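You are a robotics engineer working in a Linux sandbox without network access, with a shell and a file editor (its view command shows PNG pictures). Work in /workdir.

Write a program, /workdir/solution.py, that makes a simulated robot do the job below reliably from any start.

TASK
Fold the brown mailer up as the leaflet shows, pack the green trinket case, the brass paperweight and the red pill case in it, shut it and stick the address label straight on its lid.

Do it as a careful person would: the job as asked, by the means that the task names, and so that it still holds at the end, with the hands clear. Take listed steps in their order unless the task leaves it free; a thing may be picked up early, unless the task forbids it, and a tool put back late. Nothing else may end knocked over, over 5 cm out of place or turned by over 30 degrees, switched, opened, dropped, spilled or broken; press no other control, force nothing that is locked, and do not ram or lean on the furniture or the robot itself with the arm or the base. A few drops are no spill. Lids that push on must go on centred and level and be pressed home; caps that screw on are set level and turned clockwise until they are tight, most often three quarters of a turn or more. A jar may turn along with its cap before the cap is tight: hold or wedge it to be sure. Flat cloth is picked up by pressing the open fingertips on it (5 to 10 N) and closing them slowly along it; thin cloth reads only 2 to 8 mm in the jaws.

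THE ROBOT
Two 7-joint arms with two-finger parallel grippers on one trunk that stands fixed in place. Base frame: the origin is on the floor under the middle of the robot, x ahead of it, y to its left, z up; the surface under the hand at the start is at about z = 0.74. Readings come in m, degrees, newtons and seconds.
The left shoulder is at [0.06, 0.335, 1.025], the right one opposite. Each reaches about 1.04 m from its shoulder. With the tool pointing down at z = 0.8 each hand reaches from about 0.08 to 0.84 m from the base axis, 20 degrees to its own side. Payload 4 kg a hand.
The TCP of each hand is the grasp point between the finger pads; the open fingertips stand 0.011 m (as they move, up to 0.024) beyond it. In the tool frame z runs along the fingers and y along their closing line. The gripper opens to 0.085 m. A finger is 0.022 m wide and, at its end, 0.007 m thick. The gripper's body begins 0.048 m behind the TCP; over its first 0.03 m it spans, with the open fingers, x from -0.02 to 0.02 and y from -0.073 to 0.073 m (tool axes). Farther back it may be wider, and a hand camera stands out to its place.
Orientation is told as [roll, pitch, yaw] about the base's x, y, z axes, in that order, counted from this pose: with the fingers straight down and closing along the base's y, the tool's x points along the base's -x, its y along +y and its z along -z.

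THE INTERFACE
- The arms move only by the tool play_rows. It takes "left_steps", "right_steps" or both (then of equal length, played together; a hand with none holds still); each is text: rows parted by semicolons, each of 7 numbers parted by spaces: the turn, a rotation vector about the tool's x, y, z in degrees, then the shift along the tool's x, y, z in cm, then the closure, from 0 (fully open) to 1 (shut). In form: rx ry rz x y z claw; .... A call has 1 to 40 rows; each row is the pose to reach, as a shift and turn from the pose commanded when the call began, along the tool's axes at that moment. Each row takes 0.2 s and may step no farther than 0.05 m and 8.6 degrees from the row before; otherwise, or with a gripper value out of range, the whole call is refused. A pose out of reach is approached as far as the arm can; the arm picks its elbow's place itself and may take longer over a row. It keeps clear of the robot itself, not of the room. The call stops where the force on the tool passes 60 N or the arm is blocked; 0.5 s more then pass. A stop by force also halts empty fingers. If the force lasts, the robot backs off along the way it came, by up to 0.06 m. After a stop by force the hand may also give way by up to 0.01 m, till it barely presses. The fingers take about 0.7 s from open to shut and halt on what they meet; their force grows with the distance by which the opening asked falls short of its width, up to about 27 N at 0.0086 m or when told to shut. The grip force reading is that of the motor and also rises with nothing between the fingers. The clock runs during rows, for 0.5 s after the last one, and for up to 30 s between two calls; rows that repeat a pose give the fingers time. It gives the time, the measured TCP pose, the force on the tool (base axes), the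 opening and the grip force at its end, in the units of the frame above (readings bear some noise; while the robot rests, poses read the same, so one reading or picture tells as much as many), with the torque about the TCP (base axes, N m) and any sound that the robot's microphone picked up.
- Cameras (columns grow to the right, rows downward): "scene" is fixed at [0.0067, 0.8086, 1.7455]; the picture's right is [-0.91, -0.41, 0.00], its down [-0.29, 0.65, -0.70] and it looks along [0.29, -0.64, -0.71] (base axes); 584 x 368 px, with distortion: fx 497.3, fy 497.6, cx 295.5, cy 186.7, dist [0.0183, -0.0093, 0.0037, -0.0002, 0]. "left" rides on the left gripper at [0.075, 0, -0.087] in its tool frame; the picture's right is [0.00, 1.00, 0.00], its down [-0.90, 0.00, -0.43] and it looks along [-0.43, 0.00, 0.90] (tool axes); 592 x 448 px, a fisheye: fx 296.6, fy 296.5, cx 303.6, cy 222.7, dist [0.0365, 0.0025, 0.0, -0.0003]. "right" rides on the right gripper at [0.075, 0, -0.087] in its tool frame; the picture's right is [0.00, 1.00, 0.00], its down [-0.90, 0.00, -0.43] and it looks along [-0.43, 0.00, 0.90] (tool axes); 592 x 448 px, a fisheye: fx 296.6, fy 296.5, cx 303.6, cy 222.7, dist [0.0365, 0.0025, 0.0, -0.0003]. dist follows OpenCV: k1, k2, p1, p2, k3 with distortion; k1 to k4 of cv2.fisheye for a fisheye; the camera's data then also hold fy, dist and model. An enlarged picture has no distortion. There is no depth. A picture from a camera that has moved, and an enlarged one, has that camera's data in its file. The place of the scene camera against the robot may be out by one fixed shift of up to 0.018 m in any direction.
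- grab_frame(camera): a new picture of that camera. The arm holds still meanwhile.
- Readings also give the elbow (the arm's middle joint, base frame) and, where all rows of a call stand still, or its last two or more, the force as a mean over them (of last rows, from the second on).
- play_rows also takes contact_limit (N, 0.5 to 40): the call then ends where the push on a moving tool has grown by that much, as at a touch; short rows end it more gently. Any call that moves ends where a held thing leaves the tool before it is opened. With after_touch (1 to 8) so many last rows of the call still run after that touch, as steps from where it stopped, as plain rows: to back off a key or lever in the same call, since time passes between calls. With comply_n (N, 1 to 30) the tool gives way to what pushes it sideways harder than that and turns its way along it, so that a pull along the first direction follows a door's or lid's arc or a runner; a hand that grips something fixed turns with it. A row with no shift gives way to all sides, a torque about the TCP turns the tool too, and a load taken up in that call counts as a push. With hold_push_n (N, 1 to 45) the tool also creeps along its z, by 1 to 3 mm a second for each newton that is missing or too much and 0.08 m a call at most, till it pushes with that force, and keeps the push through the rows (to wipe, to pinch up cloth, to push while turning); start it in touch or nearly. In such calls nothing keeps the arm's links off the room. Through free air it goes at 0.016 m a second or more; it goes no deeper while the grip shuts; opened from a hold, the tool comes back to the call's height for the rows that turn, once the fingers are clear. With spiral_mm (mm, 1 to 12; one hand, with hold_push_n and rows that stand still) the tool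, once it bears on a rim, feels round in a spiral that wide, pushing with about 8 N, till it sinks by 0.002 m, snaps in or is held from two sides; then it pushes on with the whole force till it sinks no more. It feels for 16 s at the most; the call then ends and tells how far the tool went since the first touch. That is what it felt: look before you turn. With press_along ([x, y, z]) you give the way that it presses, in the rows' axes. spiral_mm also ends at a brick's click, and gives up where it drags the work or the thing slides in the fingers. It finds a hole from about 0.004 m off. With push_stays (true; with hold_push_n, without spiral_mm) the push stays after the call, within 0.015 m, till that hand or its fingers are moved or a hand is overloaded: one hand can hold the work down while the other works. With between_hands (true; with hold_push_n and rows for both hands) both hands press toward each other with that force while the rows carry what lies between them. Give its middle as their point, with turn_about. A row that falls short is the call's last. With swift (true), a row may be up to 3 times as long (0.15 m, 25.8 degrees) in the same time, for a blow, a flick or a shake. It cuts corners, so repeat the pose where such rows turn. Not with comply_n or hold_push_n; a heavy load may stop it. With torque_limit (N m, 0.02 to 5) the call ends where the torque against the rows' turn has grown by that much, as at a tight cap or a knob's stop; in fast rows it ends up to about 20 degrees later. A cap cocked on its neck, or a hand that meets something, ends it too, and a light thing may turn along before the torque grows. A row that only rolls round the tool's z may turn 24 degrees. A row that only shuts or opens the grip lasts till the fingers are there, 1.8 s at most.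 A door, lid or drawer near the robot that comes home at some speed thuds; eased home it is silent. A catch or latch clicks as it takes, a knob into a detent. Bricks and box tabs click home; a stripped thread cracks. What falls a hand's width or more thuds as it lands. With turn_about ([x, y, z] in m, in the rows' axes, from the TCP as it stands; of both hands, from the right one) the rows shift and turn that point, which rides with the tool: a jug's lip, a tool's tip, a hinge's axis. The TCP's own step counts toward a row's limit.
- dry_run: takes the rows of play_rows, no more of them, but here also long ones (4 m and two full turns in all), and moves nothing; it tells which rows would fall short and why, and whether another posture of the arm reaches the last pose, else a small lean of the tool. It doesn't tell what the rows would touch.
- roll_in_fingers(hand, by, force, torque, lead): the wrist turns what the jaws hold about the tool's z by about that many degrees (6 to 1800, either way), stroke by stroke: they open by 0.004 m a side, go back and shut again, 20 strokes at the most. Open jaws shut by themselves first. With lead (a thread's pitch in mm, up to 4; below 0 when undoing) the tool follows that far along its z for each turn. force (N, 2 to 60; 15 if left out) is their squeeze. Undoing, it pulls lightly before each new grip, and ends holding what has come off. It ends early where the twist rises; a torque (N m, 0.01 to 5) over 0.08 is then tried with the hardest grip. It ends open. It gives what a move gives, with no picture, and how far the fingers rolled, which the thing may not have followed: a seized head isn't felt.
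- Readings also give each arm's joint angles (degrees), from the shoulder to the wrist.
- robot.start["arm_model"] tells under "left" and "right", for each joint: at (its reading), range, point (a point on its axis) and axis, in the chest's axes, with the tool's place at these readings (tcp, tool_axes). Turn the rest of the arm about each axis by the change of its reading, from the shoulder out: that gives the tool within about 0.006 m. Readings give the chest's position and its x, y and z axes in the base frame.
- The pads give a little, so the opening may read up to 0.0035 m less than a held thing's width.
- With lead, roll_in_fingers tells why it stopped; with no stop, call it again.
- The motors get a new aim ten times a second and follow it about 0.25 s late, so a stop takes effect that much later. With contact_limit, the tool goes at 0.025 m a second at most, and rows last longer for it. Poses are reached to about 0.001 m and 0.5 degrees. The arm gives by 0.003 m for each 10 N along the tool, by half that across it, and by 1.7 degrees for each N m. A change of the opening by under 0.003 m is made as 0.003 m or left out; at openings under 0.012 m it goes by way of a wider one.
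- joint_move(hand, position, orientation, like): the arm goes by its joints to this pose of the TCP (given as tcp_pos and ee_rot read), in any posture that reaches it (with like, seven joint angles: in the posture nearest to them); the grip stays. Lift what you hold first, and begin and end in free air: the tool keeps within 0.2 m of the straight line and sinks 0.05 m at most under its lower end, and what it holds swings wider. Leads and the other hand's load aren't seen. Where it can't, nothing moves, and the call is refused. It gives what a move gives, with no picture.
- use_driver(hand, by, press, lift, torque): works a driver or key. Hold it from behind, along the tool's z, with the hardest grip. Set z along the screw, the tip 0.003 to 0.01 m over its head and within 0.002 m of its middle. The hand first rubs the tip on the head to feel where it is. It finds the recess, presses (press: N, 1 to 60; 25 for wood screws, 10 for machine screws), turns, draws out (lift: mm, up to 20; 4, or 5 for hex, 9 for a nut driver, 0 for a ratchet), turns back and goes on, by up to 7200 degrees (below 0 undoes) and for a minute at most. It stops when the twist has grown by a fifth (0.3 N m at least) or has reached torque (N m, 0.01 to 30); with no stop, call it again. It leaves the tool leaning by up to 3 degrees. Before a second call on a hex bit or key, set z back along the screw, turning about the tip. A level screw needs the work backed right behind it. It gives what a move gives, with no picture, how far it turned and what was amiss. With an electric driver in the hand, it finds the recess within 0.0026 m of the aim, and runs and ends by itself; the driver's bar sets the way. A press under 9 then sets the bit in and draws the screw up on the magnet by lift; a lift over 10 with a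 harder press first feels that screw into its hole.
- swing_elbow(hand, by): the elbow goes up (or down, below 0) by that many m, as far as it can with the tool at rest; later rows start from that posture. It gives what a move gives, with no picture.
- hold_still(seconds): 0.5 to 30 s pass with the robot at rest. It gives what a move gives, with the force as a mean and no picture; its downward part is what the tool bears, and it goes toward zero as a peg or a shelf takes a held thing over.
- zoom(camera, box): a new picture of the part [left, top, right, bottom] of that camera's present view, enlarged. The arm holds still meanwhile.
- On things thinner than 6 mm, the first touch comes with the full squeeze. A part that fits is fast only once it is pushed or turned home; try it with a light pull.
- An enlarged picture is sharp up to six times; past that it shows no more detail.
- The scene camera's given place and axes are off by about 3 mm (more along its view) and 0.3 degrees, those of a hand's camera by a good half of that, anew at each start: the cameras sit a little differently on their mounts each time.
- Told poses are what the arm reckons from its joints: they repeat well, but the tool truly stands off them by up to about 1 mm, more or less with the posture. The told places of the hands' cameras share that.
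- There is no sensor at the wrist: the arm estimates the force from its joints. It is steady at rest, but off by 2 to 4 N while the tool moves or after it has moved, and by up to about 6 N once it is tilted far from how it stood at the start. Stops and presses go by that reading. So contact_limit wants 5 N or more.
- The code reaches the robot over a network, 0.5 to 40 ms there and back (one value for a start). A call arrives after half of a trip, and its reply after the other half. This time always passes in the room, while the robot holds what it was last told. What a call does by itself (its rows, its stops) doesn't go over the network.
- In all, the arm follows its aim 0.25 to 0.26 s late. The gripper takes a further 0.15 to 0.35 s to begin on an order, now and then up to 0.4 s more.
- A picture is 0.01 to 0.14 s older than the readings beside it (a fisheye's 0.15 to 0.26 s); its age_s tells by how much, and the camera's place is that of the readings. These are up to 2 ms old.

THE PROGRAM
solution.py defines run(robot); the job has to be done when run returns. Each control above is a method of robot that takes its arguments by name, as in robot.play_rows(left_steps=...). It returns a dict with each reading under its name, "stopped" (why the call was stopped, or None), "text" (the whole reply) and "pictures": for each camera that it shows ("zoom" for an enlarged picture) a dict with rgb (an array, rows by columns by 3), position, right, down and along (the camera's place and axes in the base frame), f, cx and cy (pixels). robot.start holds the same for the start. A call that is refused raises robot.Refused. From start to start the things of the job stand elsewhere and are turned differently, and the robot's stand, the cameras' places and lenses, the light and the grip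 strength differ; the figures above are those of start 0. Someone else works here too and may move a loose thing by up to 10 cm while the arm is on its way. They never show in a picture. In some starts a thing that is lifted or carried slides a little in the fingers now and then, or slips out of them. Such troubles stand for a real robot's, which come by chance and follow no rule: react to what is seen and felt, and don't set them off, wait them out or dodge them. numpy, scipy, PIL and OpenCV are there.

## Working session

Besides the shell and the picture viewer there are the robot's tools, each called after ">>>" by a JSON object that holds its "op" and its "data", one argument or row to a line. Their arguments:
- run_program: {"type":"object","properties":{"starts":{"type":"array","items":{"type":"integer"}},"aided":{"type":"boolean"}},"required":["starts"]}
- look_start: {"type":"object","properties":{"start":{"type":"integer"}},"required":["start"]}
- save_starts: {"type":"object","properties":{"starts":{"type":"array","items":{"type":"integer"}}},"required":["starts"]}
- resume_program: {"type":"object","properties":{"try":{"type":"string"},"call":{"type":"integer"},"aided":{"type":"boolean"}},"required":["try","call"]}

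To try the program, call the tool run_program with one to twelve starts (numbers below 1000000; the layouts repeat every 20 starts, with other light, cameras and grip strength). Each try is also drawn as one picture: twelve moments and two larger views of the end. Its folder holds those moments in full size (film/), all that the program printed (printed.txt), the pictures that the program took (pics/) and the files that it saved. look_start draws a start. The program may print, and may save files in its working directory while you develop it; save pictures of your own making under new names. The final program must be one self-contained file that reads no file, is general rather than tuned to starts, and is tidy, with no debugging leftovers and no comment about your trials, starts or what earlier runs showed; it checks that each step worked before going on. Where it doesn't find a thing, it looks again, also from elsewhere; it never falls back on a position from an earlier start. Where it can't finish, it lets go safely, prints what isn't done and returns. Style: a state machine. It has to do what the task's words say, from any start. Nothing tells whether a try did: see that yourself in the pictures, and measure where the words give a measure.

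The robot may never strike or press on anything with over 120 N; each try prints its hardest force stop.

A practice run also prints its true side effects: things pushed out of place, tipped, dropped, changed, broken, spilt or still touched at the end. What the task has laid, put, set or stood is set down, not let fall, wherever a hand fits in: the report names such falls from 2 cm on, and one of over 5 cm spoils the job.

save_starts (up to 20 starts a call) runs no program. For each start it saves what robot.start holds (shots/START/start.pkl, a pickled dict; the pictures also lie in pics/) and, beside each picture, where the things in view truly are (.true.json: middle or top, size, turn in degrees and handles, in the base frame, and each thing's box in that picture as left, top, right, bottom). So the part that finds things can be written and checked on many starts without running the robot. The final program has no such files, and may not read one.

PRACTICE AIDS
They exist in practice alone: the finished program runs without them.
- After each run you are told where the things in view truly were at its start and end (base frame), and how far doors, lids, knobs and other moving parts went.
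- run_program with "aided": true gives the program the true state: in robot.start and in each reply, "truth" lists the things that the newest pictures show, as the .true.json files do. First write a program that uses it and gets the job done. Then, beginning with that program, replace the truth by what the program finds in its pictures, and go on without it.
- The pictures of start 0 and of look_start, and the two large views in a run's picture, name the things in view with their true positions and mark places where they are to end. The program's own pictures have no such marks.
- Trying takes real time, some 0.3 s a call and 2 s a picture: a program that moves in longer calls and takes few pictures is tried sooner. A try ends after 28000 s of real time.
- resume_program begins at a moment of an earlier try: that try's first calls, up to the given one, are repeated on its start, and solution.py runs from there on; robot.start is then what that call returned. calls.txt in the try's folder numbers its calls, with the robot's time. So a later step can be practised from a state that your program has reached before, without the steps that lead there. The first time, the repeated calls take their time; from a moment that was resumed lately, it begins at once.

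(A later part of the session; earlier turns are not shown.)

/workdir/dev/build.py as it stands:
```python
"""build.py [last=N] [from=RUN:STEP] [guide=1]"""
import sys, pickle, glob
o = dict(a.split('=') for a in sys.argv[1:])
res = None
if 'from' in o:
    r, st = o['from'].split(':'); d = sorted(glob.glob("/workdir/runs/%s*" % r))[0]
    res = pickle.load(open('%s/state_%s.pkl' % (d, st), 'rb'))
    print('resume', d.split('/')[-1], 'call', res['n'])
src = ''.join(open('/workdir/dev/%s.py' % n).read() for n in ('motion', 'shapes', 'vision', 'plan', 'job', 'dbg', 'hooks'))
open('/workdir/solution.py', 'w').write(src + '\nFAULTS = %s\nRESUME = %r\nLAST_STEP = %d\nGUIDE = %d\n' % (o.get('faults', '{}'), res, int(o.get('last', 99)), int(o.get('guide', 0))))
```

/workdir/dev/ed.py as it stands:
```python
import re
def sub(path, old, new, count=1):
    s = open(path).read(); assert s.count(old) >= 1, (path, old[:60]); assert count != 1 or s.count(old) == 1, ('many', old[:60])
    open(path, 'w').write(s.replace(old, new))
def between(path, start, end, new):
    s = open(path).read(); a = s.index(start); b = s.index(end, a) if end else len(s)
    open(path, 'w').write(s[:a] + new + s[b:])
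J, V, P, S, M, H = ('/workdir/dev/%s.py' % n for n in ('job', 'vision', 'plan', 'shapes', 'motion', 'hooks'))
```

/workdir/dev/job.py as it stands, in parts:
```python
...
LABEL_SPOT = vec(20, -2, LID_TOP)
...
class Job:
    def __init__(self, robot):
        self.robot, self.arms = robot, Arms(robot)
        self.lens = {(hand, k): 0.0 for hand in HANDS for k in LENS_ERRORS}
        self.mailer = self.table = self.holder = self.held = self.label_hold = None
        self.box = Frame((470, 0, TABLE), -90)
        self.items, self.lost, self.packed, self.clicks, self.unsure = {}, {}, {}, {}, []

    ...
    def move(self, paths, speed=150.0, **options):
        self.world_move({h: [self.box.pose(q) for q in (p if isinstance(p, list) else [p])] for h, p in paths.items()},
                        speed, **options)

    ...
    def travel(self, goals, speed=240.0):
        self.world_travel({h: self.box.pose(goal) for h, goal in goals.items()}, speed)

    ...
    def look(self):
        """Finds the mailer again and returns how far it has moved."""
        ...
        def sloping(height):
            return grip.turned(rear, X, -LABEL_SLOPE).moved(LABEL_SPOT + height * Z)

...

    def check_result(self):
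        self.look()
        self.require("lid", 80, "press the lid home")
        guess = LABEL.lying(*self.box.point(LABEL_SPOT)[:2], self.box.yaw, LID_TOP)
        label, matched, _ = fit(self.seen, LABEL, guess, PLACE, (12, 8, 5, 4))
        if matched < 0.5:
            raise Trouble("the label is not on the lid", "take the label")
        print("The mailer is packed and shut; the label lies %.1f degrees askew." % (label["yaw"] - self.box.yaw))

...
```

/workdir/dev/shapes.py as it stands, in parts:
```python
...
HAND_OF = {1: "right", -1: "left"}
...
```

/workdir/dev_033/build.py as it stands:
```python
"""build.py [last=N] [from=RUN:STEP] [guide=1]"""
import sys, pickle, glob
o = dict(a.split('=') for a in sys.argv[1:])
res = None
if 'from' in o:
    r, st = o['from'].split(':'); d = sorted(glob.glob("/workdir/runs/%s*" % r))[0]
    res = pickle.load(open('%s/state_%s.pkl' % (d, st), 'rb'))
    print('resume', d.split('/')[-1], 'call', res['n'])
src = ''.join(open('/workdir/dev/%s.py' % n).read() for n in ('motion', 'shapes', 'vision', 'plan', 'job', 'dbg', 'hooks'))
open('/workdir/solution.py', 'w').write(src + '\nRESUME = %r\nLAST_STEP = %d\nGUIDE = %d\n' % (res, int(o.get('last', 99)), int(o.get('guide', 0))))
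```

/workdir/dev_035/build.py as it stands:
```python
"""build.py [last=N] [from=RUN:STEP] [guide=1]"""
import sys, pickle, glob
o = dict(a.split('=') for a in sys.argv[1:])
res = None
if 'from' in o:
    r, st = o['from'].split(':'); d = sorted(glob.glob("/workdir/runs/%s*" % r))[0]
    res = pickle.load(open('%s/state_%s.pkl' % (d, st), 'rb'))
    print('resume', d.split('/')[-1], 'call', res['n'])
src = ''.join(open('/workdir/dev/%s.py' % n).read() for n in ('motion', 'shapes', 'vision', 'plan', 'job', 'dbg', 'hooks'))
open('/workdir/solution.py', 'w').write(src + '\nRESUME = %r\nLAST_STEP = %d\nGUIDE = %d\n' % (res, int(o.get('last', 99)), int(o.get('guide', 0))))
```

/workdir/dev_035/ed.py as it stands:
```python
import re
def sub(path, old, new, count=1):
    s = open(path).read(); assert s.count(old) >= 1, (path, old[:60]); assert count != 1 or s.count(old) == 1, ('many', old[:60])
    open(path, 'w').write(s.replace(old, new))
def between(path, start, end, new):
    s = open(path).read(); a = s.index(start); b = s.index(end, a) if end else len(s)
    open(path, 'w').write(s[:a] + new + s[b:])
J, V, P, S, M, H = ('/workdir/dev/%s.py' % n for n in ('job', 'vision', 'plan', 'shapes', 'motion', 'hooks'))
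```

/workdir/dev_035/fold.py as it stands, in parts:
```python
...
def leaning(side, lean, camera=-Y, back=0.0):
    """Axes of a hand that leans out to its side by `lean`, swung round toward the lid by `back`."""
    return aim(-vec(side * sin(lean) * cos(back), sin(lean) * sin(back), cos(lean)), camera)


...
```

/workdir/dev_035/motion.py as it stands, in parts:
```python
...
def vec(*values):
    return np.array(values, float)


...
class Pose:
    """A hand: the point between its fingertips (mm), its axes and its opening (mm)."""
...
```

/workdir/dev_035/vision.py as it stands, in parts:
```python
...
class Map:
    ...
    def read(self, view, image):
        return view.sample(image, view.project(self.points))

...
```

```bash
cd /workdir; diff dev_035/job.py dev/job.py | head -220
```

```text
174c174
<         place = find_inside(self.seen[1], self.box, name, self.packed)
---
>         place = find_inside(self.seen[1], self.box, name, {n: p for n, p in self.packed.items() if n != name})
177c177
<             del self.lost[name]
---
>             self.lost.pop(name, None)
505,507c505,508
<         for depth, opening in ((14, 14), (14, 0), (14, 17), (18, 14), (18, 0), (18, 17)):
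<             self.move({hand: [Pose(vec(side * WALL_MIDDLE, 26, 12 - depth), axes, opening)] * 2}, 30)
<             self.clicks[side] = self.arms.clicks
---
>         for depth in (14, 18):
>             for opening in (14, 0, 17):
>                 self.move({hand: [Pose(vec(side * WALL_MIDDLE, 26, 12 - depth), axes, opening)] * 2}, 30)
>                 self.clicks[side] = self.arms.clicks
520a522,527
>     def astray(self, name):
>         """The way from where a packed item lies to its place, or None if it lies near enough."""
>         (x, y), _, push = PACKING[name]
>         way = vec(x + push, y, 0) - self.packed[name].origin
>         return way if np.linalg.norm(way) > 12 else None
> 
522,523c529,551
<         if name in self.packed:
<             return
---
>         if name not in self.packed:
>             self.put_in(name)
>         for _ in range(3):
>             if self.astray(name) is not None:
>                 self.draw_to_place(name)
> 
>     def draw_to_place(self, name):
>         """A fingertip on its top draws an item away from the walls, where the wings and the flap have to pass."""
>         def finger(point, height):
>             tilt = np.clip((point[1] + 25) / 1.75, 2, 26)
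>             return Pose(point + vec(0, 11 * cos(tilt), 11 * sin(tilt) + height), item_grip(tilt).axes)
> 
>         start, top = self.packed[name].origin, CARD + ITEM_HEIGHT
>         goal = start + self.astray(name)
>         self.travel({"right": finger(start, 110)})
>         self.move({"right": finger(start, top + 24)})
>         self.arms.go({"right": self.box.pose(finger(start, top - 5))}, 40, contact_limit=7)
>         height = self.now("right").tip[2] - finger(start, 0).tip[2] - 2
>         self.move({"right": [finger(start, height), finger(goal, height), finger(goal, height)]}, 40)
>         self.move({"right": finger(goal, 110)})
>         self.look_inside(name)
> 
>     def put_in(self, name):
526c554
<         in_order = all(np.linalg.norm(place.origin[:2] - PACKING[n][0] - vec(PACKING[n][2], 0)) < 16 for n, place in self.packed.items())
---
>         in_order = all(self.astray(n) is None for n in self.packed)
663,671c691,700
<         """Which hand takes the label, and at what swing, so that its wrist has room at both ends of the way."""
<         def room(way):
<             side, swing = way
<             grip = label_grip(side, swing, 8)
<             poses = [self.table.label.pose(grip.moved(LABEL_HEIGHT * Z)), self.table.label.pose(grip.back(30).moved(150 * Z))]
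<             poses.append(self.box.pose(label_grip(side, swing).turned(0 * X, X, -LABEL_SLOPE).moved(LABEL_SPOT + 20 * Z)))
<             wrists = [np.linalg.norm(wrist_offset(HAND_OF[side], p)) for p in poses]
<             across = np.linalg.norm(wrist_offset(HAND_OF[-side], poses[0])[:2])
<             return min(*wrists, 1000 - max(wrists), across, 300) - 0.3 * abs(swing - 45) - 5 * (side > 0)
---
>         """Which hand takes the label, at what swing and dip, so that it clears the box and its wrist has room all the way."""
>         def merit(way):
>             side, swing, dip = way
>             hand, grip = HAND_OF[side], self.table.label.pose(label_grip(*way).moved(LABEL_HEIGHT * Z))
>             laying = self.box.pose(label_grip(side, swing).turned(0 * X, X, -LABEL_SLOPE).moved(LABEL_SPOT + 20 * Z))
>             wrists = [np.linalg.norm(wrist_offset(hand, p)) for p in (grip, grip.back(30).moved(75 * Z), laying)]
>             room = min(*wrists, 1000 - max(wrists), np.linalg.norm(wrist_offset(HAND_OF[-side], grip)[:2]), 285)
>             centres, radii = hand_spheres(grip.back(20), grip.back(WRIST_LENGTH).tip)
>             gaps = np.maximum(0, (clearance(self.box, [OUTSIDE], centres), centres[:, 2] - TABLE - LID_TOP))
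>             return room - 0.4 * abs(swing - 45) - dip - 5 * (side > 0) - 3 * max(0, 15 - (np.hypot(*gaps) - radii).min())
673c702
<         return max([(side, swing) for side in HAND_OF for swing in (30, 40, 50, 60)], key=room)
---
>         return max([(side, swing, dip) for side in HAND_OF for swing in (30, 40, 50, 60, 70) for dip in (8, 14, 20)], key=merit)
696c725,727
<         side, swing = self.label_way()
---
>         if self.label_hold:
>             return
>         side, swing, dip = self.label_way()
698,699c729,730
<         grip = label_grip(side, swing, 8).moved(LABEL_HEIGHT * Z)
<         wide = grip.opened(26)
---
>         grip = label_grip(side, swing, dip).moved(LABEL_HEIGHT * Z)
>         wide, backward = grip.opened(20 + 0.75 * dip), -label_grip(side, swing).axes[:, 2] + 0.1 * Z
704c735
<         self.world_travel({helper: watch, hand: self.table.label.pose(wide.back(40).moved(100 * Z))})
---
>         self.world_travel({helper: watch, hand: self.table.label.pose(wide.moved(40 * backward + 100 * Z))})
707c738
<         self.world_move({hand: [self.table.label.pose(wide.back(40).moved(h * Z)) for h in (30, 0)]})
---
>         self.world_move({hand: [self.table.label.pose(wide.moved(40 * backward + h * Z)) for h in (30, 0)]})
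711,712c742,743
<         self.world_move({hand: [label.pose(p) for p in (wide.back(25), wide, grip, grip)]}, 100)
<         peeled = grip.turned(rear, X, -15)
---
>         self.world_move({hand: [label.pose(p) for p in (wide.moved(25 * backward), wide, grip, grip)]}, 100)
>         self.label_hold, peeled = (side, swing), grip.turned(rear, X, -15)
715d745
<         self.label_hold = side, swing
721a752,753
>         if not self.label_hold:
>             return
738c770,771
<         laid = grip.turned(vec(0, -28, 0), X, -LABEL_SLOPE).moved(LABEL_SPOT + vec(0, 2.5, 16))
---
>         laid = grip.turned(vec(0, -28, 0), X, -LABEL_SLOPE).moved(LABEL_SPOT + vec(0, 2.5, 16 + 0.8 * max(0, swing - 50)))
>         self.label_hold = None
743d775
<         self.label_hold = None
745,747c777,792
<         dabs = [(x * (-1) ** row, y) for row, y in enumerate((32, 11, -11, -32)) for x in (-18, 0, 18)]
<         self.move({helper: [finger(x, y, z, 0) for x, y in dabs for z in (7, 7, -7, -7, 7)]}, 120)
<         self.travel({helper: finger(-side * 50, 10, 130)})
---
>         self.move({helper: finger(-side * 8, 32, 60)}, 120)
> 
>     def press_label(self):
>         """Dabs the label down all over, with a look in between, as the box may creep meanwhile."""
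>         def finger(x, y, z):
>             return Pose(LABEL_SPOT + vec(x, y, z), leaning(1, 0))
> 
>         above = Pose(LABEL_SPOT + vec(50, 10, 130), leaning(1, 15))
>         self.travel({"left": self.lookout(-1)})
>         for rows in ((32, 11), (-11, -32)):
>             self.travel({"right": above})
>             self.look()
>             dabs = [(x * way, y) for way, y in zip((1, -1), rows) for x in (-24, -8, 8, 24)]
>             way = [finger(x, y, z) for x, y in dabs for z in (7, 7, -7, -7, 7)]
>             self.move({"right": [finger(*dabs[0], 25), *way, finger(*dabs[-1], 25)]}, 120)
>         self.travel({"right": above})
816c861,862
<     "stick the label on": (Job.stick_label, (), None, "check the result"),
---
>     "stick the label on": (Job.stick_label, (), None, "press the label down"),
>     "press the label down": (Job.press_label, (), None, "check the result"),
```

```bash
cd /workdir; python3 - <<'E'
exec(open('dev/ed.py').read())
sub(J,'''        self.label_hold = None
        self.move({hand: [sloping(12), sloping(0), laid]}, 30)''','''        self.label_hold, self.presser = None, -side
        self.move({hand: [sloping(12), sloping(0), laid]}, 30)''')
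sub(J,'self.mailer = self.table = self.holder = self.held = self.label_hold = None','self.mailer = self.table = self.holder = self.held = self.label_hold = self.presser = None')
between(J,'        def finger(x, y, z):\n            return Pose(LABEL_SPOT + vec(x, y, z), leaning(1, 0))','    def check_result','''        side, hand = self.presser, HAND_OF[self.presser]
        above = Pose(LABEL_SPOT + vec(side * 50, 10, 130), leaning(side, 15))

        def finger(x, y, z):
            return Pose(LABEL_SPOT + vec(x, y, z), leaning(side, 0))

        for rows in ((32, 11), (-11, -32)):
            self.travel({hand: above})
            self.look()
            dabs = [(x * way, y) for way, y in zip((1, -1), rows) for x in (-24, -8, 8, 24)]
            way = [finger(x, y, z) for x, y in dabs for z in (7, 7, -7, -7, 7)]
            self.move({hand: [finger(*dabs[0], 25), *way, finger(*dabs[-1], 25)]}, 120)
        self.travel({hand: above})

''')
E
python3 dev/build.py; dev/F
```

```text
0 t=485 (460,-70,-87) (510,-100,-87) 15wing[j:l7=3]
1 t=494 (470,-60,-87) (510,-110,-87) (520,-70,-87) 15wing[j:l7=3]
2 t=488 (460,-60,-87) (510,-90,-87) 15wing[j:l7=3]
3 t=496 (450,-210,-94) (510,-130,-87) (520,-70,-87) 15wing[j:l7=3]
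4 t=489 (470,-60,-87) (510,-90,-87) 14wing[j:l7=2] 15wing[j:l7=3]
5 t=497 (480,-60,-87) (520,-120,-87) (520,-70,-87) 8side_w[disp=11] 15wing[j:l7=3]
6 t=497 (450,-50,-87) (490,-170,-80) (520,-70,-87) 6ears[j:r7=1] 14wing[j:l7=2] 15wing[j:l7=3 disp=9]
7 t=496 (480,-60,-87) (500,-140,-87) (520,-70,-87) 15wing[j:l7=3]
8 t=489 (460,-60,-87) (510,-90,-87) 14wing[j:l7=2] 15wing[j:l7=3]
9 t=482 (480,-60,-87) (510,-90,-87) 14wing[j:l7=2] 15wing[j:l7=3]
10 t=498 (470,-60,-87) (490,-170,-87) (520,-70,-87) 14wing[j:l7=2] 15wing[j:l7=3]
11 t=492 (480,-110,-87) (480,-180,-80) (520,-110,-87) 6ears[j:r7=1] 14wing[j:l7=3] 15wing[j:l7=2]
12 t=494 (480,-60,-87) (510,-150,-87) (520,-70,-87) 14wing[j:l7=3] 15wing[j:l7=3 disp=13]
13 t=483 (480,-60,-87) (510,-90,-87) 14wing[j:l7=2] 15wing[j:l7=3]
14 t=484 (480,-60,-87) (510,-90,-87) 14wing[j:l7=2] 15wing[j:l7=3]
15 t=496 (470,-60,-87) (510,-150,-87) (520,-70,-87) 14wing[j:l7=4] 15wing[j:l7=3]
16 t=495 (470,-60,-87) (500,-120,-80) (520,-70,-87) 6ears[j:r7=2] 14wing[j:l7=2] 15wing[j:l7=3]
17 t=493 (470,-60,-87) (490,-170,-87) (520,-70,-87) 14wing[j:l7=4] 15wing[j:l7=3]
18 t=484 (480,-60,-87) (510,-90,-87) 14wing[j:l7=4] 15wing[j:l7=3]
19 t=497 (460,-70,-94) (490,-180,-80) (520,-70,-87) 6ears[j:r7=1] 14wing[j:l7=4] 15wing[j:l7=3 disp=9]
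```

```bash
cd /workdir; python3 dev/build.py 'faults={3:{2:7,8:9,11:(70,-15,72),16:13},7:{2:10,6:5,12:(72,0,72),16:7,19:3},10:{3:7,4:9,13:(100,-20,72),16:15,18:4},15:{8:10,13:(140,-25,72),14:5},16:{4:5,13:(48,-12,60),16:11},4:{8:8,10:13}}'
```

```text
(no output)
```

>>> {"op": "run_program", "data": {
  "starts": [3,7,10,15,16,4],
  "aided": true
}}

```text
start 3: the program ran to its end; ended at 975 s after 590 calls; force stops 0; side effects: none; picture: runs/036_start3/film.png
truly, at the start (base frame, m): brown mailer middle [0.332, 0.047, 0.741], turned -92.0 degrees; green trinket case middle [0.315, -0.329, 0.748], turned -136.0 degrees; brown mailer inside top [0.336, 0.047, 0.743], turned -92.0 degrees; brass paperweight middle [0.491, -0.197, 0.748], turned -27.0 degrees; red pill case middle [0.426, -0.308, 0.749], turned 145.0 degrees; address label middle [0.465, 0.299, 0.815], turned -53.0 degrees; brown mailer lid middle [0.502, 0.04, 0.741], turned to -0.0 degrees (shut 90.0, open 0.0); brown mailer tuck flap middle [0.582, 0.036, 0.741], turned to -0.0 degrees (shut 90.0, open 0.0); brown mailer left lid wing middle [0.507, 0.153, 0.741], turned to 0.0 degrees (shut 90.0, open 0.0); brown mailer back wall middle [0.418, 0.043, 0.741], turned to -0.0 degrees (shut 90.0, open 0.0); brown mailer left back ear middle [0.422, 0.168, 0.741], turned to 0.0 degrees (shut 90.0, open 0.0); brown mailer right lid wing middle [0.498, -0.073, 0.741], turned to 0.0 degrees (shut 90.0, open 0.0); mailer leaflet middle [0.811, 0.137, 0.873], turned -97.0 degrees; brown mailer right back ear middle [0.411, -0.081, 0.741], turned to 0.0 degrees (shut 90.0, open 0.0); brown mailer left outer wall middle [0.338, 0.18, 0.741], turned to -0.0 degrees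 (shut 90.0, open 0.0); label dispenser middle [0.524, 0.344, 0.782], turned -53.0 degrees
truly, at the end (base frame, m): address label middle [0.522, -0.091, 0.799], turned -84.0 degrees; brown mailer lid middle [0.522, -0.07, 0.797], turned to 91.5 degrees (shut 90.0, open 0.0); brown mailer left wall top middle [0.511, 0.03, 0.8], turned to 87.3 degrees (shut 90.0, open 0.0); brown mailer right wall top middle [0.531, -0.17, 0.799], turned to 90.9 degrees (shut 90.0, open 0.0); brown mailer left lid wing middle [0.513, 0.018, 0.776], turned to 100.4 degrees (shut 90.0, open 0.0); brown mailer left inner wall middle [0.512, 0.026, 0.771], turned to 92.0 degrees (shut 90.0, open 0.0); brown mailer back wall middle [0.577, -0.065, 0.771], turned to 90.9 degrees (shut 90.0, open 0.0); brown mailer left outer wall middle [0.511, 0.033, 0.771], turned to 89.5 degrees (shut 90.0, open 0.0); brown mailer tuck flap middle [0.468, -0.075, 0.769], turned to 88.0 degrees (shut 90.0, open 0.0); brown mailer front wall middle [0.465, -0.076, 0.77], turned to 89.4 degrees (shut 90.0, open 0.0); brown mailer right outer wall middle [0.531, -0.173, 0.771], turned to 89.5 degrees (shut 90.0, open 0.0); brown mailer right lid wing middle [0.531, -0.158, 0.776], turned to 99.5 degrees (shut 90.0, open 0.0); brown mailer right inner wall middle [0.531, -0.166, 0.771], turned to 88.4 degrees (shut 90.0, open 0.0); mailer leaflet middle [0.812, 0.136, 0.873], turned -96.0 degrees; label dispenser middle [0.524, 0.344, 0.782], turned -53.0 degrees
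truly, parts that move: brown mailer lid turns from 90 (shut) to 0 (open) degrees: -0 at the start, -15.9 to 91.5 on the way, 91.5 at the end; brown mailer tuck flap turns from 90 (shut) to 0 (open) degrees: -0 at the start, -0 to 115.7 on the way, 88 at the end; brown mailer left lid wing turns from 90 (shut) to 0 (open) degrees: 0 at the start, 0 to 172 on the way, 100.4 at the end; brown mailer back wall turns from 90 (shut) to 0 (open) degrees: -0 at the start, -0 to 151.4 on the way, 90.9 at the end; brown mailer left back ear turns from 90 (shut) to 0 (open) degrees: 0 at the start, -41.2 to 150.3 on the way, 89.5 at the end; brown mailer right lid wing turns from 90 (shut) to 0 (open) degrees: 0 at the start, -26.1 to 172 on the way, 99.5 at the end; brown mailer right back ear turns from 90 (shut) to 0 (open) degrees: 0 at the start, -41.2 to 148.6 on the way, 89.5 at the end; brown mailer left outer wall turns from 90 (shut) to 0 (open) degrees: -0 at the start, -0.1 to 90.5 on the way, 89.5 at the end
The mailer is packed and shut; the label lies -0.4 degrees askew.

start 7: the program ran to its end; ended at 1031 s after 601 calls; force stops 0; side effects: order weight was dropped, not set down; brass paperweight was let fall 6 cm into its place; picture: runs/036_start7/film.png
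truly, at the start (base frame, m): brown mailer middle [0.498, -0.06, 0.741], turned -53.0 degrees; green trinket case middle [0.715, -0.242, 0.748], turned 90.0 degrees; brown mailer inside top [0.501, -0.058, 0.743], turned -53.0 degrees; brass paperweight middle [0.496, -0.298, 0.748], turned -66.0 degrees; red pill case middle [0.388, -0.33, 0.749], turned 95.0 degrees; address label middle [0.611, 0.217, 0.815], turned -60.0 degrees; brown mailer left back ear middle [0.491, 0.09, 0.741], turned to 0.0 degrees (shut 90.0, open 0.0); brown mailer left outer wall middle [0.419, 0.046, 0.741], turned to -0.0 degrees (shut 90.0, open 0.0); brown mailer left wall top middle [0.399, 0.072, 0.741], turned to 0.0 degrees (shut 90.0, open 0.0); brown mailer left inner wall middle [0.38, 0.098, 0.741], turned to 0.0 degrees (shut 90.0, open 0.0); brown mailer right front ear middle [0.504, -0.211, 0.741], turned to -0.0 degrees (shut 90.0, open 0.0); brown mailer left lid wing middle [0.567, 0.132, 0.741], turned to 0.0 degrees (shut 90.0, open 0.0); brown mailer left front ear middle [0.356, -0.01, 0.741], turned to -0.0 degrees (shut 90.0, open 0.0); brown mailer back wall middle [0.566, -0.009, 0.741], turned to -0.0 degrees (shut 90.0, open 0.0); brown mailer right wall top middle [0.596, -0.193, 0.741], turned to 0.0 degrees (shut 90.0, open 0.0); brown mailer right outer wall middle [0.576, -0.167, 0.741], turned to -0.0 degrees (shut 90.0, open 0.0)
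truly, at the end (base frame, m): brown mailer middle [0.538, -0.068, 0.741], turned -89.0 degrees; brown mailer inside top [0.542, -0.068, 0.743], turned -89.0 degrees; address label middle [0.568, 0.168, 0.74], turned 17.0 degrees; brown mailer left wall top middle [0.536, 0.032, 0.8], turned to 85.3 degrees (shut 90.0, open 0.0); brown mailer left outer wall middle [0.536, 0.035, 0.771], turned to 89.5 degrees (shut 90.0, open 0.0); brown mailer left lid wing middle [0.537, 0.02, 0.776], turned to 100.3 degrees (shut 90.0, open 0.0); brown mailer left inner wall middle [0.536, 0.028, 0.772], turned to 94.0 degrees (shut 90.0, open 0.0); label dispenser middle [0.675, 0.255, 0.782], turned -60.0 degrees; brown mailer lid middle [0.539, -0.068, 0.797], turned to 91.5 degrees (shut 90.0, open 0.0); brown mailer back wall middle [0.594, -0.067, 0.771], turned to 90.9 degrees (shut 90.0, open 0.0); brown mailer front wall middle [0.481, -0.069, 0.77], turned to 89.5 degrees (shut 90.0, open 0.0); brown mailer tuck flap middle [0.484, -0.069, 0.769], turned to 88.0 degrees (shut 90.0, open 0.0); brown mailer right wall top middle [0.54, -0.168, 0.8], turned to 89.3 degrees (shut 90.0, open 0.0); mailer leaflet middle [0.913, 0.125, 0.873], turned -91.0 degrees; brown mailer right inner wall middle [0.54, -0.164, 0.771], turned to 90.0 degrees (shut 90.0, open 0.0); brown mailer right outer wall middle [0.54, -0.172, 0.771], turned to 89.5 degrees (shut 90.0, open 0.0)
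truly, parts that move: brown mailer left back ear turns from 90 (shut) to 0 (open) degrees: 0 at the start, -40.4 to 150.2 on the way, 89.5 at the end; brown mailer left outer wall turns from 90 (shut) to 0 (open) degrees: -0 at the start, -0.1 to 90.5 on the way, 89.5 at the end; brown mailer left wall top turns from 90 (shut) to 0 (open) degrees: 0 at the start, 0 to 90.1 on the way, 85.3 at the end; brown mailer left inner wall turns from 90 (shut) to 0 (open) degrees: 0 at the start, 0 to 125.8 on the way, 94 at the end; brown mailer right front ear turns from 90 (shut) to 0 (open) degrees: -0 at the start, -72.6 to 151.4 on the way, 89.5 at the end; brown mailer left lid wing turns from 90 (shut) to 0 (open) degrees: 0 at the start, 0 to 172 on the way, 100.3 at the end; brown mailer left front ear turns from 90 (shut) to 0 (open) degrees: -0 at the start, -72.6 to 149.6 on the way, 89.5 at the end; brown mailer back wall turns from 90 (shut) to 0 (open) degrees: -0 at the start, -0 to 151.2 on the way, 90.9 at the end

start 10: the program ran to its end; ended at 936 s after 537 calls; force stops 0; side effects: none; picture: runs/036_start10/film.png
truly, at the start (base frame, m): brown mailer middle [0.538, -0.006, 0.741], turned -101.0 degrees; green trinket case middle [0.665, -0.27, 0.748], turned -66.0 degrees; brown mailer inside top [0.542, -0.007, 0.743], turned -101.0 degrees; brass paperweight middle [0.525, -0.457, 0.748], turned -92.0 degrees; red pill case middle [0.476, -0.336, 0.749], turned -20.0 degrees; address label middle [0.642, 0.188, 0.815], turned -64.0 degrees; brown mailer right inner wall middle [0.501, -0.199, 0.741], turned to 0.0 degrees (shut 90.0, open 0.0); brown mailer right wall top middle [0.507, -0.168, 0.741], turned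 to 0.0 degrees (shut 90.0, open 0.0); brown mailer front wall middle [0.455, 0.01, 0.741], turned to 0.0 degrees (shut 90.0, open 0.0); brown mailer right outer wall middle [0.513, -0.136, 0.741], turned to -0.0 degrees (shut 90.0, open 0.0); brown mailer left front ear middle [0.479, 0.132, 0.741], turned to -0.0 degrees (shut 90.0, open 0.0); brown mailer right back ear middle [0.597, -0.145, 0.741], turned to 0.0 degrees (shut 90.0, open 0.0); brown mailer right front ear middle [0.432, -0.113, 0.741], turned to -0.0 degrees (shut 90.0, open 0.0); brown mailer left outer wall middle [0.564, 0.124, 0.741], turned to -0.0 degrees (shut 90.0, open 0.0); brown mailer right lid wing middle [0.684, -0.15, 0.741], turned to 0.0 degrees (shut 90.0, open 0.0); brown mailer left wall top middle [0.57, 0.156, 0.741], turned to 0.0 degrees (shut 90.0, open 0.0)
truly, at the end (base frame, m): brown mailer middle [0.526, -0.069, 0.741], turned -86.0 degrees; address label middle [0.52, -0.085, 0.799], turned -92.0 degrees; brown mailer right wall top middle [0.533, -0.169, 0.799], turned to 90.6 degrees (shut 90.0, open 0.0); brown mailer lid middle [0.527, -0.069, 0.797], turned to 91.5 degrees (shut 90.0, open 0.0); brown mailer right lid wing middle [0.533, -0.157, 0.776], turned to 100.4 degrees (shut 90.0, open 0.0); brown mailer left wall top middle [0.52, 0.031, 0.8], turned to 88.3 degrees (shut 90.0, open 0.0); brown mailer right inner wall middle [0.533, -0.166, 0.771], turned to 88.7 degrees (shut 90.0, open 0.0); brown mailer right outer wall middle [0.533, -0.173, 0.771], turned to 89.5 degrees (shut 90.0, open 0.0); brown mailer back wall middle [0.582, -0.066, 0.771], turned to 90.9 degrees (shut 90.0, open 0.0); brown mailer left outer wall middle [0.519, 0.034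, 0.771], turned to 89.5 degrees (shut 90.0, open 0.0); brown mailer left lid wing middle [0.521, 0.019, 0.776], turned to 100.3 degrees (shut 90.0, open 0.0); brown mailer left inner wall middle [0.52, 0.027, 0.771], turned to 91.0 degrees (shut 90.0, open 0.0); brown mailer tuck flap middle [0.473, -0.073, 0.769], turned to 88.1 degrees (shut 90.0, open 0.0); brown mailer front wall middle [0.47, -0.073, 0.77], turned to 89.5 degrees (shut 90.0, open 0.0); label dispenser middle [0.709, 0.221, 0.782], turned -64.0 degrees
truly, parts that move: brown mailer right inner wall turns from 90 (shut) to 0 (open) degrees: 0 at the start, 0 to 127.4 on the way, 88.7 at the end; brown mailer right wall top turns from 90 (shut) to 0 (open) degrees: 0 at the start, 0 to 94 on the way, 90.6 at the end; brown mailer front wall turns from 90 (shut) to 0 (open) degrees: 0 at the start, -0.3 to 159.4 on the way, 89.5 at the end; brown mailer right outer wall turns from 90 (shut) to 0 (open) degrees: -0 at the start, -0 to 90.5 on the way, 89.5 at the end; brown mailer left front ear turns from 90 (shut) to 0 (open) degrees: -0 at the start, -73.3 to 151.8 on the way, 89.5 at the end; brown mailer right back ear turns from 90 (shut) to 0 (open) degrees: 0 at the start, -47.1 to 150 on the way, 89.5 at the end; brown mailer right front ear turns from 90 (shut) to 0 (open) degrees: -0 at the start, -73.3 to 149.4 on the way, 89.5 at the end; brown mailer left outer wall turns from 90 (shut) to 0 (open) degrees: -0 at the start, -0.1 to 90.5 on the way, 89.5 at the end
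The mailer is packed and shut; the label lies -5.0 degrees askew.

start 15: the program ran to its end; ended at 876 s after 559 calls; force stops 0; side effects: none; picture: runs/036_start15/film.png
truly, at the start (base frame, m): brown mailer middle [0.482, 0.016, 0.741], turned -90.0 degrees; green trinket case middle [0.529, -0.37, 0.748], turned -72.0 degrees; brown mailer inside top [0.486, 0.016, 0.743], turned -90.0 degrees; brass paperweight middle [0.67, -0.165, 0.748], turned -21.0 degrees; red pill case middle [0.392, -0.294, 0.749], turned -93.0 degrees; address label middle [0.564, 0.278, 0.815], turned -63.0 degrees; brown mailer right inner wall middle [0.481, -0.18, 0.741], turned to 0.0 degrees (shut 90.0, open 0.0); brown mailer left back ear middle [0.566, 0.141, 0.741], turned to 0.0 degrees (shut 90.0, open 0.0); brown mailer right wall top middle [0.481, -0.149, 0.741], turned to 0.0 degrees (shut 90.0, open 0.0); brown mailer left outer wall middle [0.482, 0.149, 0.741], turned to -0.0 degrees (shut 90.0, open 0.0); brown mailer left wall top middle [0.482, 0.181, 0.741], turned to 0.0 degrees (shut 90.0, open 0.0); brown mailer back wall middle [0.567, 0.016, 0.741], turned to -0.0 degrees (shut 90.0, open 0.0); brown mailer right outer wall middle [0.481, -0.116, 0.741], turned to -0.0 degrees (shut 90.0, open 0.0); brown mailer left inner wall middle [0.483, 0.213, 0.741], turned to 0.0 degrees (shut 90.0, open 0.0); brown mailer left lid wing middle [0.652, 0.129, 0.741], turned to 0.0 degrees (shut 90.0, open 0.0); brown mailer right back ear middle [0.565, -0.109, 0.741], turned to 0.0 degrees (shut 90.0, open 0.0)
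truly, at the end (base frame, m): brown mailer middle [0.525, -0.067, 0.741], turned -86.0 degrees; address label middle [0.517, -0.083, 0.799], turned -94.0 degrees; brown mailer right wall top middle [0.532, -0.168, 0.799], turned to 90.8 degrees (shut 90.0, open 0.0); brown mailer lid middle [0.526, -0.067, 0.797], turned to 91.5 degrees (shut 90.0, open 0.0); brown mailer right lid wing middle [0.532, -0.159, 0.776], turned to 91.0 degrees (shut 90.0, open 0.0); brown mailer left wall top middle [0.519, 0.032, 0.8], turned to 80.2 degrees (shut 90.0, open 0.0); brown mailer right inner wall middle [0.531, -0.164, 0.771], turned to 88.5 degrees (shut 90.0, open 0.0); brown mailer right outer wall middle [0.532, -0.171, 0.771], turned to 89.5 degrees (shut 90.0, open 0.0); brown mailer left outer wall middle [0.518, 0.036, 0.771], turned to 89.6 degrees (shut 90.0, open 0.0); brown mailer back wall middle [0.581, -0.064, 0.771], turned to 90.9 degrees (shut 90.0, open 0.0); brown mailer left inner wall middle [0.519, 0.029, 0.772], turned to 99.0 degrees (shut 90.0, open 0.0); brown mailer left lid wing middle [0.52, 0.021, 0.776], turned to 99.5 degrees (shut 90.0, open 0.0); brown mailer tuck flap middle [0.472, -0.071, 0.769], turned to 88.1 degrees (shut 90.0, open 0.0); brown mailer front wall middle [0.468, -0.071, 0.77], turned to 89.5 degrees (shut 90.0, open 0.0); label dispenser middle [0.63, 0.312, 0.782], turned -63.0 degrees; mailer leaflet middle [0.902, -0.12, 0.873], turned -101.0 degrees
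truly, parts that move: brown mailer right inner wall turns from 90 (shut) to 0 (open) degrees: 0 at the start, 0 to 125.1 on the way, 88.5 at the end; brown mailer left back ear turns from 90 (shut) to 0 (open) degrees: 0 at the start, -41.3 to 150.1 on the way, 89.5 at the end; brown mailer right wall top turns from 90 (shut) to 0 (open) degrees: 0 at the start, 0 to 93.9 on the way, 90.8 at the end; brown mailer left outer wall turns from 90 (shut) to 0 (open) degrees: -0 at the start, -0.1 to 90.5 on the way, 89.6 at the end; brown mailer left wall top turns from 90 (shut) to 0 (open) degrees: 0 at the start, 0 to 84.2 on the way, 80.2 at the end; brown mailer back wall turns from 90 (shut) to 0 (open) degrees: -0 at the start, -0 to 151.5 on the way, 90.9 at the end; brown mailer right outer wall turns from 90 (shut) to 0 (open) degrees: -0 at the start, -0.1 to 90.5 on the way, 89.5 at the end; brown mailer left inner wall turns from 90 (shut) to 0 (open) degrees: 0 at the start, 0 to 128.1 on the way, 99 at the end
The mailer is packed and shut; the label lies -7.1 degrees askew.

start 16: the program ran to its end; ended at 657 s after 416 calls; force stops 0; side effects: red pill case was let fall 4 cm into its place; picture: runs/036_start16/film.png
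truly, at the start (base frame, m): brown mailer middle [0.486, -0.059, 0.741], turned -73.0 degrees; green trinket case middle [0.63, -0.354, 0.748], turned -19.0 degrees; brown mailer inside top [0.49, -0.058, 0.743], turned -73.0 degrees; brass paperweight middle [0.518, -0.333, 0.748], turned -115.0 degrees; red pill case middle [0.417, -0.387, 0.749], turned -171.0 degrees; address label middle [0.563, 0.251, 0.815], turned -73.0 degrees; brown mailer right inner wall middle [0.544, -0.247, 0.741], turned to 0.0 degrees (shut 90.0, open 0.0); brown mailer right wall top middle [0.535, -0.217, 0.741], turned to 0.0 degrees (shut 90.0, open 0.0); brown mailer right front ear middle [0.442, -0.203, 0.741], turned to -0.0 degrees (shut 90.0, open 0.0); brown mailer right outer wall middle [0.525, -0.186, 0.741], turned to -0.0 degrees (shut 90.0, open 0.0); brown mailer left front ear middle [0.369, 0.035, 0.741], turned to -0.0 degrees (shut 90.0, open 0.0); brown mailer left outer wall middle [0.447, 0.067, 0.741], turned to -0.0 degrees (shut 90.0, open 0.0); brown mailer left wall top middle [0.437, 0.098, 0.741], turned to 0.0 degrees (shut 90.0, open 0.0); brown mailer left inner wall middle [0.428, 0.129, 0.741], turned to 0.0 degrees (shut 90.0, open 0.0); brown mailer front wall middle [0.404, -0.084, 0.741], turned to 0.0 degrees (shut 90.0, open 0.0); brown mailer right back ear middle [0.603, -0.154, 0.741], turned to 0.0 degrees (shut 90.0, open 0.0)
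truly, at the end (base frame, m): brown mailer middle [0.522, -0.071, 0.741], turned -86.0 degrees; green trinket case middle [0.528, -0.015, 0.751], turned 95.0 degrees; brown mailer inside top [0.526, -0.071, 0.743], turned -86.0 degrees; brass paperweight middle [0.512, -0.13, 0.751], turned -92.0 degrees; red pill case middle [0.512, -0.141, 0.769], turned -130.0 degrees; address label middle [0.563, 0.251, 0.815], turned -73.0 degrees; brown mailer right lid wing middle [0.586, -0.181, 0.855], turned to 0.1 degrees (shut 90.0, open 0.0); brown mailer left lid wing middle [0.572, 0.045, 0.855], turned to 0.7 degrees (shut 90.0, open 0.0); brown mailer tuck flap middle [0.58, -0.068, 0.935], turned to 0.1 degrees (shut 90.0, open 0.0); brown mailer right wall top middle [0.528, -0.171, 0.799], turned to 91.8 degrees (shut 90.0, open 0.0); brown mailer left wall top middle [0.516, 0.029, 0.8], turned to 89.7 degrees (shut 90.0, open 0.0); brown mailer right outer wall middle [0.528, -0.175, 0.771], turned to 89.5 degrees (shut 90.0, open 0.0); brown mailer right inner wall middle [0.528, -0.168, 0.771], turned to 87.5 degrees (shut 90.0, open 0.0); brown mailer lid middle [0.579, -0.068, 0.854], turned to 0.5 degrees (shut 90.0, open 0.0); label dispenser middle [0.634, 0.273, 0.782], turned -73.0 degrees; brown mailer left outer wall middle [0.515, 0.032, 0.771], turned to 89.5 degrees (shut 90.0, open 0.0)
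truly, parts that move: brown mailer right inner wall turns from 90 (shut) to 0 (open) degrees: 0 at the start, 0 to 126.1 on the way, 87.5 at the end; brown mailer right wall top turns from 90 (shut) to 0 (open) degrees: 0 at the start, 0 to 93.1 on the way, 91.8 at the end; brown mailer right front ear turns from 90 (shut) to 0 (open) degrees: -0 at the start, -74.4 to 149.3 on the way, 89.5 at the end; brown mailer right outer wall turns from 90 (shut) to 0 (open) degrees: -0 at the start, -0.1 to 90.5 on the way, 89.5 at the end; brown mailer left front ear turns from 90 (shut) to 0 (open) degrees: -0 at the start, -74.4 to 150.3 on the way, 89.5 at the end; brown mailer left outer wall turns from 90 (shut) to 0 (open) degrees: -0 at the start, -0.1 to 90.5 on the way, 89.5 at the end; brown mailer left wall top turns from 90 (shut) to 0 (open) degrees: 0 at the start, 0 to 91 on the way, 89.7 at the end; brown mailer left inner wall turns from 90 (shut) to 0 (open) degrees: 0 at the start, 0 to 125 on the way, 89.6 at the end

start 4: the program ran to its end; ended at 939 s after 601 calls; force stops 0; side effects: none; picture: runs/036_start4/film.png
truly, at the start (base frame, m): brown mailer middle [0.432, 0.124, 0.741], turned -81.0 degrees; green trinket case middle [0.651, -0.071, 0.748], turned -139.0 degrees; brown mailer inside top [0.436, 0.125, 0.743], turned -81.0 degrees; brass paperweight middle [0.337, -0.184, 0.748], turned -6.0 degrees; red pill case middle [0.502, -0.138, 0.749], turned -131.0 degrees; address label middle [0.354, 0.39, 0.815], turned -62.0 degrees; brown mailer left back ear middle [0.494, 0.261, 0.741], turned to 0.0 degrees (shut 90.0, open 0.0); brown mailer left outer wall middle [0.41, 0.255, 0.741], turned to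 -0.0 degrees (shut 90.0, open 0.0); brown mailer left wall top middle [0.405, 0.287, 0.741], turned to 0.0 degrees (shut 90.0, open 0.0); brown mailer left lid wing middle [0.581, 0.264, 0.741], turned to 0.0 degrees (shut 90.0, open 0.0); brown mailer left inner wall middle [0.399, 0.318, 0.741], turned to 0.0 degrees (shut 90.0, open 0.0); brown mailer back wall middle [0.516, 0.138, 0.741], turned to -0.0 degrees (shut 90.0, open 0.0); label dispenser middle [0.42, 0.424, 0.782], turned -62.0 degrees; brown mailer right inner wall middle [0.464, -0.07, 0.741], turned to 0.0 degrees (shut 90.0, open 0.0); brown mailer lid middle [0.599, 0.152, 0.741], turned to -0.0 degrees (shut 90.0, open 0.0); brown mailer left front ear middle [0.328, 0.233, 0.741], turned to -0.0 degrees (shut 90.0, open 0.0)
truly, at the end (base frame, m): brown mailer middle [0.517, -0.092, 0.741], turned -87.0 degrees; address label middle [0.509, -0.107, 0.799], turned -95.0 degrees; brown mailer right wall top middle [0.521, -0.192, 0.8], turned to 89.3 degrees (shut 90.0, open 0.0); brown mailer lid middle [0.518, -0.092, 0.797], turned to 91.5 degrees (shut 90.0, open 0.0); brown mailer right lid wing middle [0.521, -0.181, 0.776], turned to 99.7 degrees (shut 90.0, open 0.0); brown mailer left wall top middle [0.513, 0.008, 0.8], turned to 90.0 degrees (shut 90.0, open 0.0); brown mailer right inner wall middle [0.521, -0.189, 0.771], turned to 90.0 degrees (shut 90.0, open 0.0); brown mailer right outer wall middle [0.522, -0.196, 0.771], turned to 89.5 degrees (shut 90.0, open 0.0); brown mailer back wall middle [0.573, -0.09, 0.771], turned to 90.9 degrees (shut 90.0, open 0.0); brown mailer left outer wall middle [0.512, 0.011, 0.771], turned to 89.5 degrees (shut 90.0, open 0.0);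 brown mailer left lid wing middle [0.514, -0.004, 0.776], turned to 99.1 degrees (shut 90.0, open 0.0); brown mailer left inner wall middle [0.513, 0.004, 0.771], turned to 89.3 degrees (shut 90.0, open 0.0); brown mailer tuck flap middle [0.463, -0.095, 0.769], turned to 88.0 degrees (shut 90.0, open 0.0); brown mailer front wall middle [0.46, -0.095, 0.77], turned to 89.4 degrees (shut 90.0, open 0.0); label dispenser middle [0.42, 0.424, 0.782], turned -63.0 degrees; mailer leaflet middle [0.859, 0.069, 0.873], turned -91.0 degrees
truly, parts that move: brown mailer left back ear turns from 90 (shut) to 0 (open) degrees: 0 at the start, -42.9 to 149.7 on the way, 89.5 at the end; brown mailer left outer wall turns from 90 (shut) to 0 (open) degrees: -0 at the start, -0.1 to 90.5 on the way, 89.5 at the end; brown mailer left wall top turns from 90 (shut) to 0 (open) degrees: 0 at the start, 0 to 94 on the way, 90 at the end; brown mailer left lid wing turns from 90 (shut) to 0 (open) degrees: 0 at the start, 0 to 172 on the way, 99.1 at the end; brown mailer left inner wall turns from 90 (shut) to 0 (open) degrees: 0 at the start, 0 to 127.9 on the way, 89.3 at the end; brown mailer back wall turns from 90 (shut) to 0 (open) degrees: -0 at the start, -0 to 151.9 on the way, 90.9 at the end; brown mailer right inner wall turns from 90 (shut) to 0 (open) degrees: 0 at the start, 0 to 126.8 on the way, 90 at the end; brown mailer lid turns from 90 (shut) to 0 (open) degrees: -0 at the start, -16.1 to 91.5 on the way, 91.5 at the end
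The mailer is packed and shut; the label lies -6.9 degrees askew.
```

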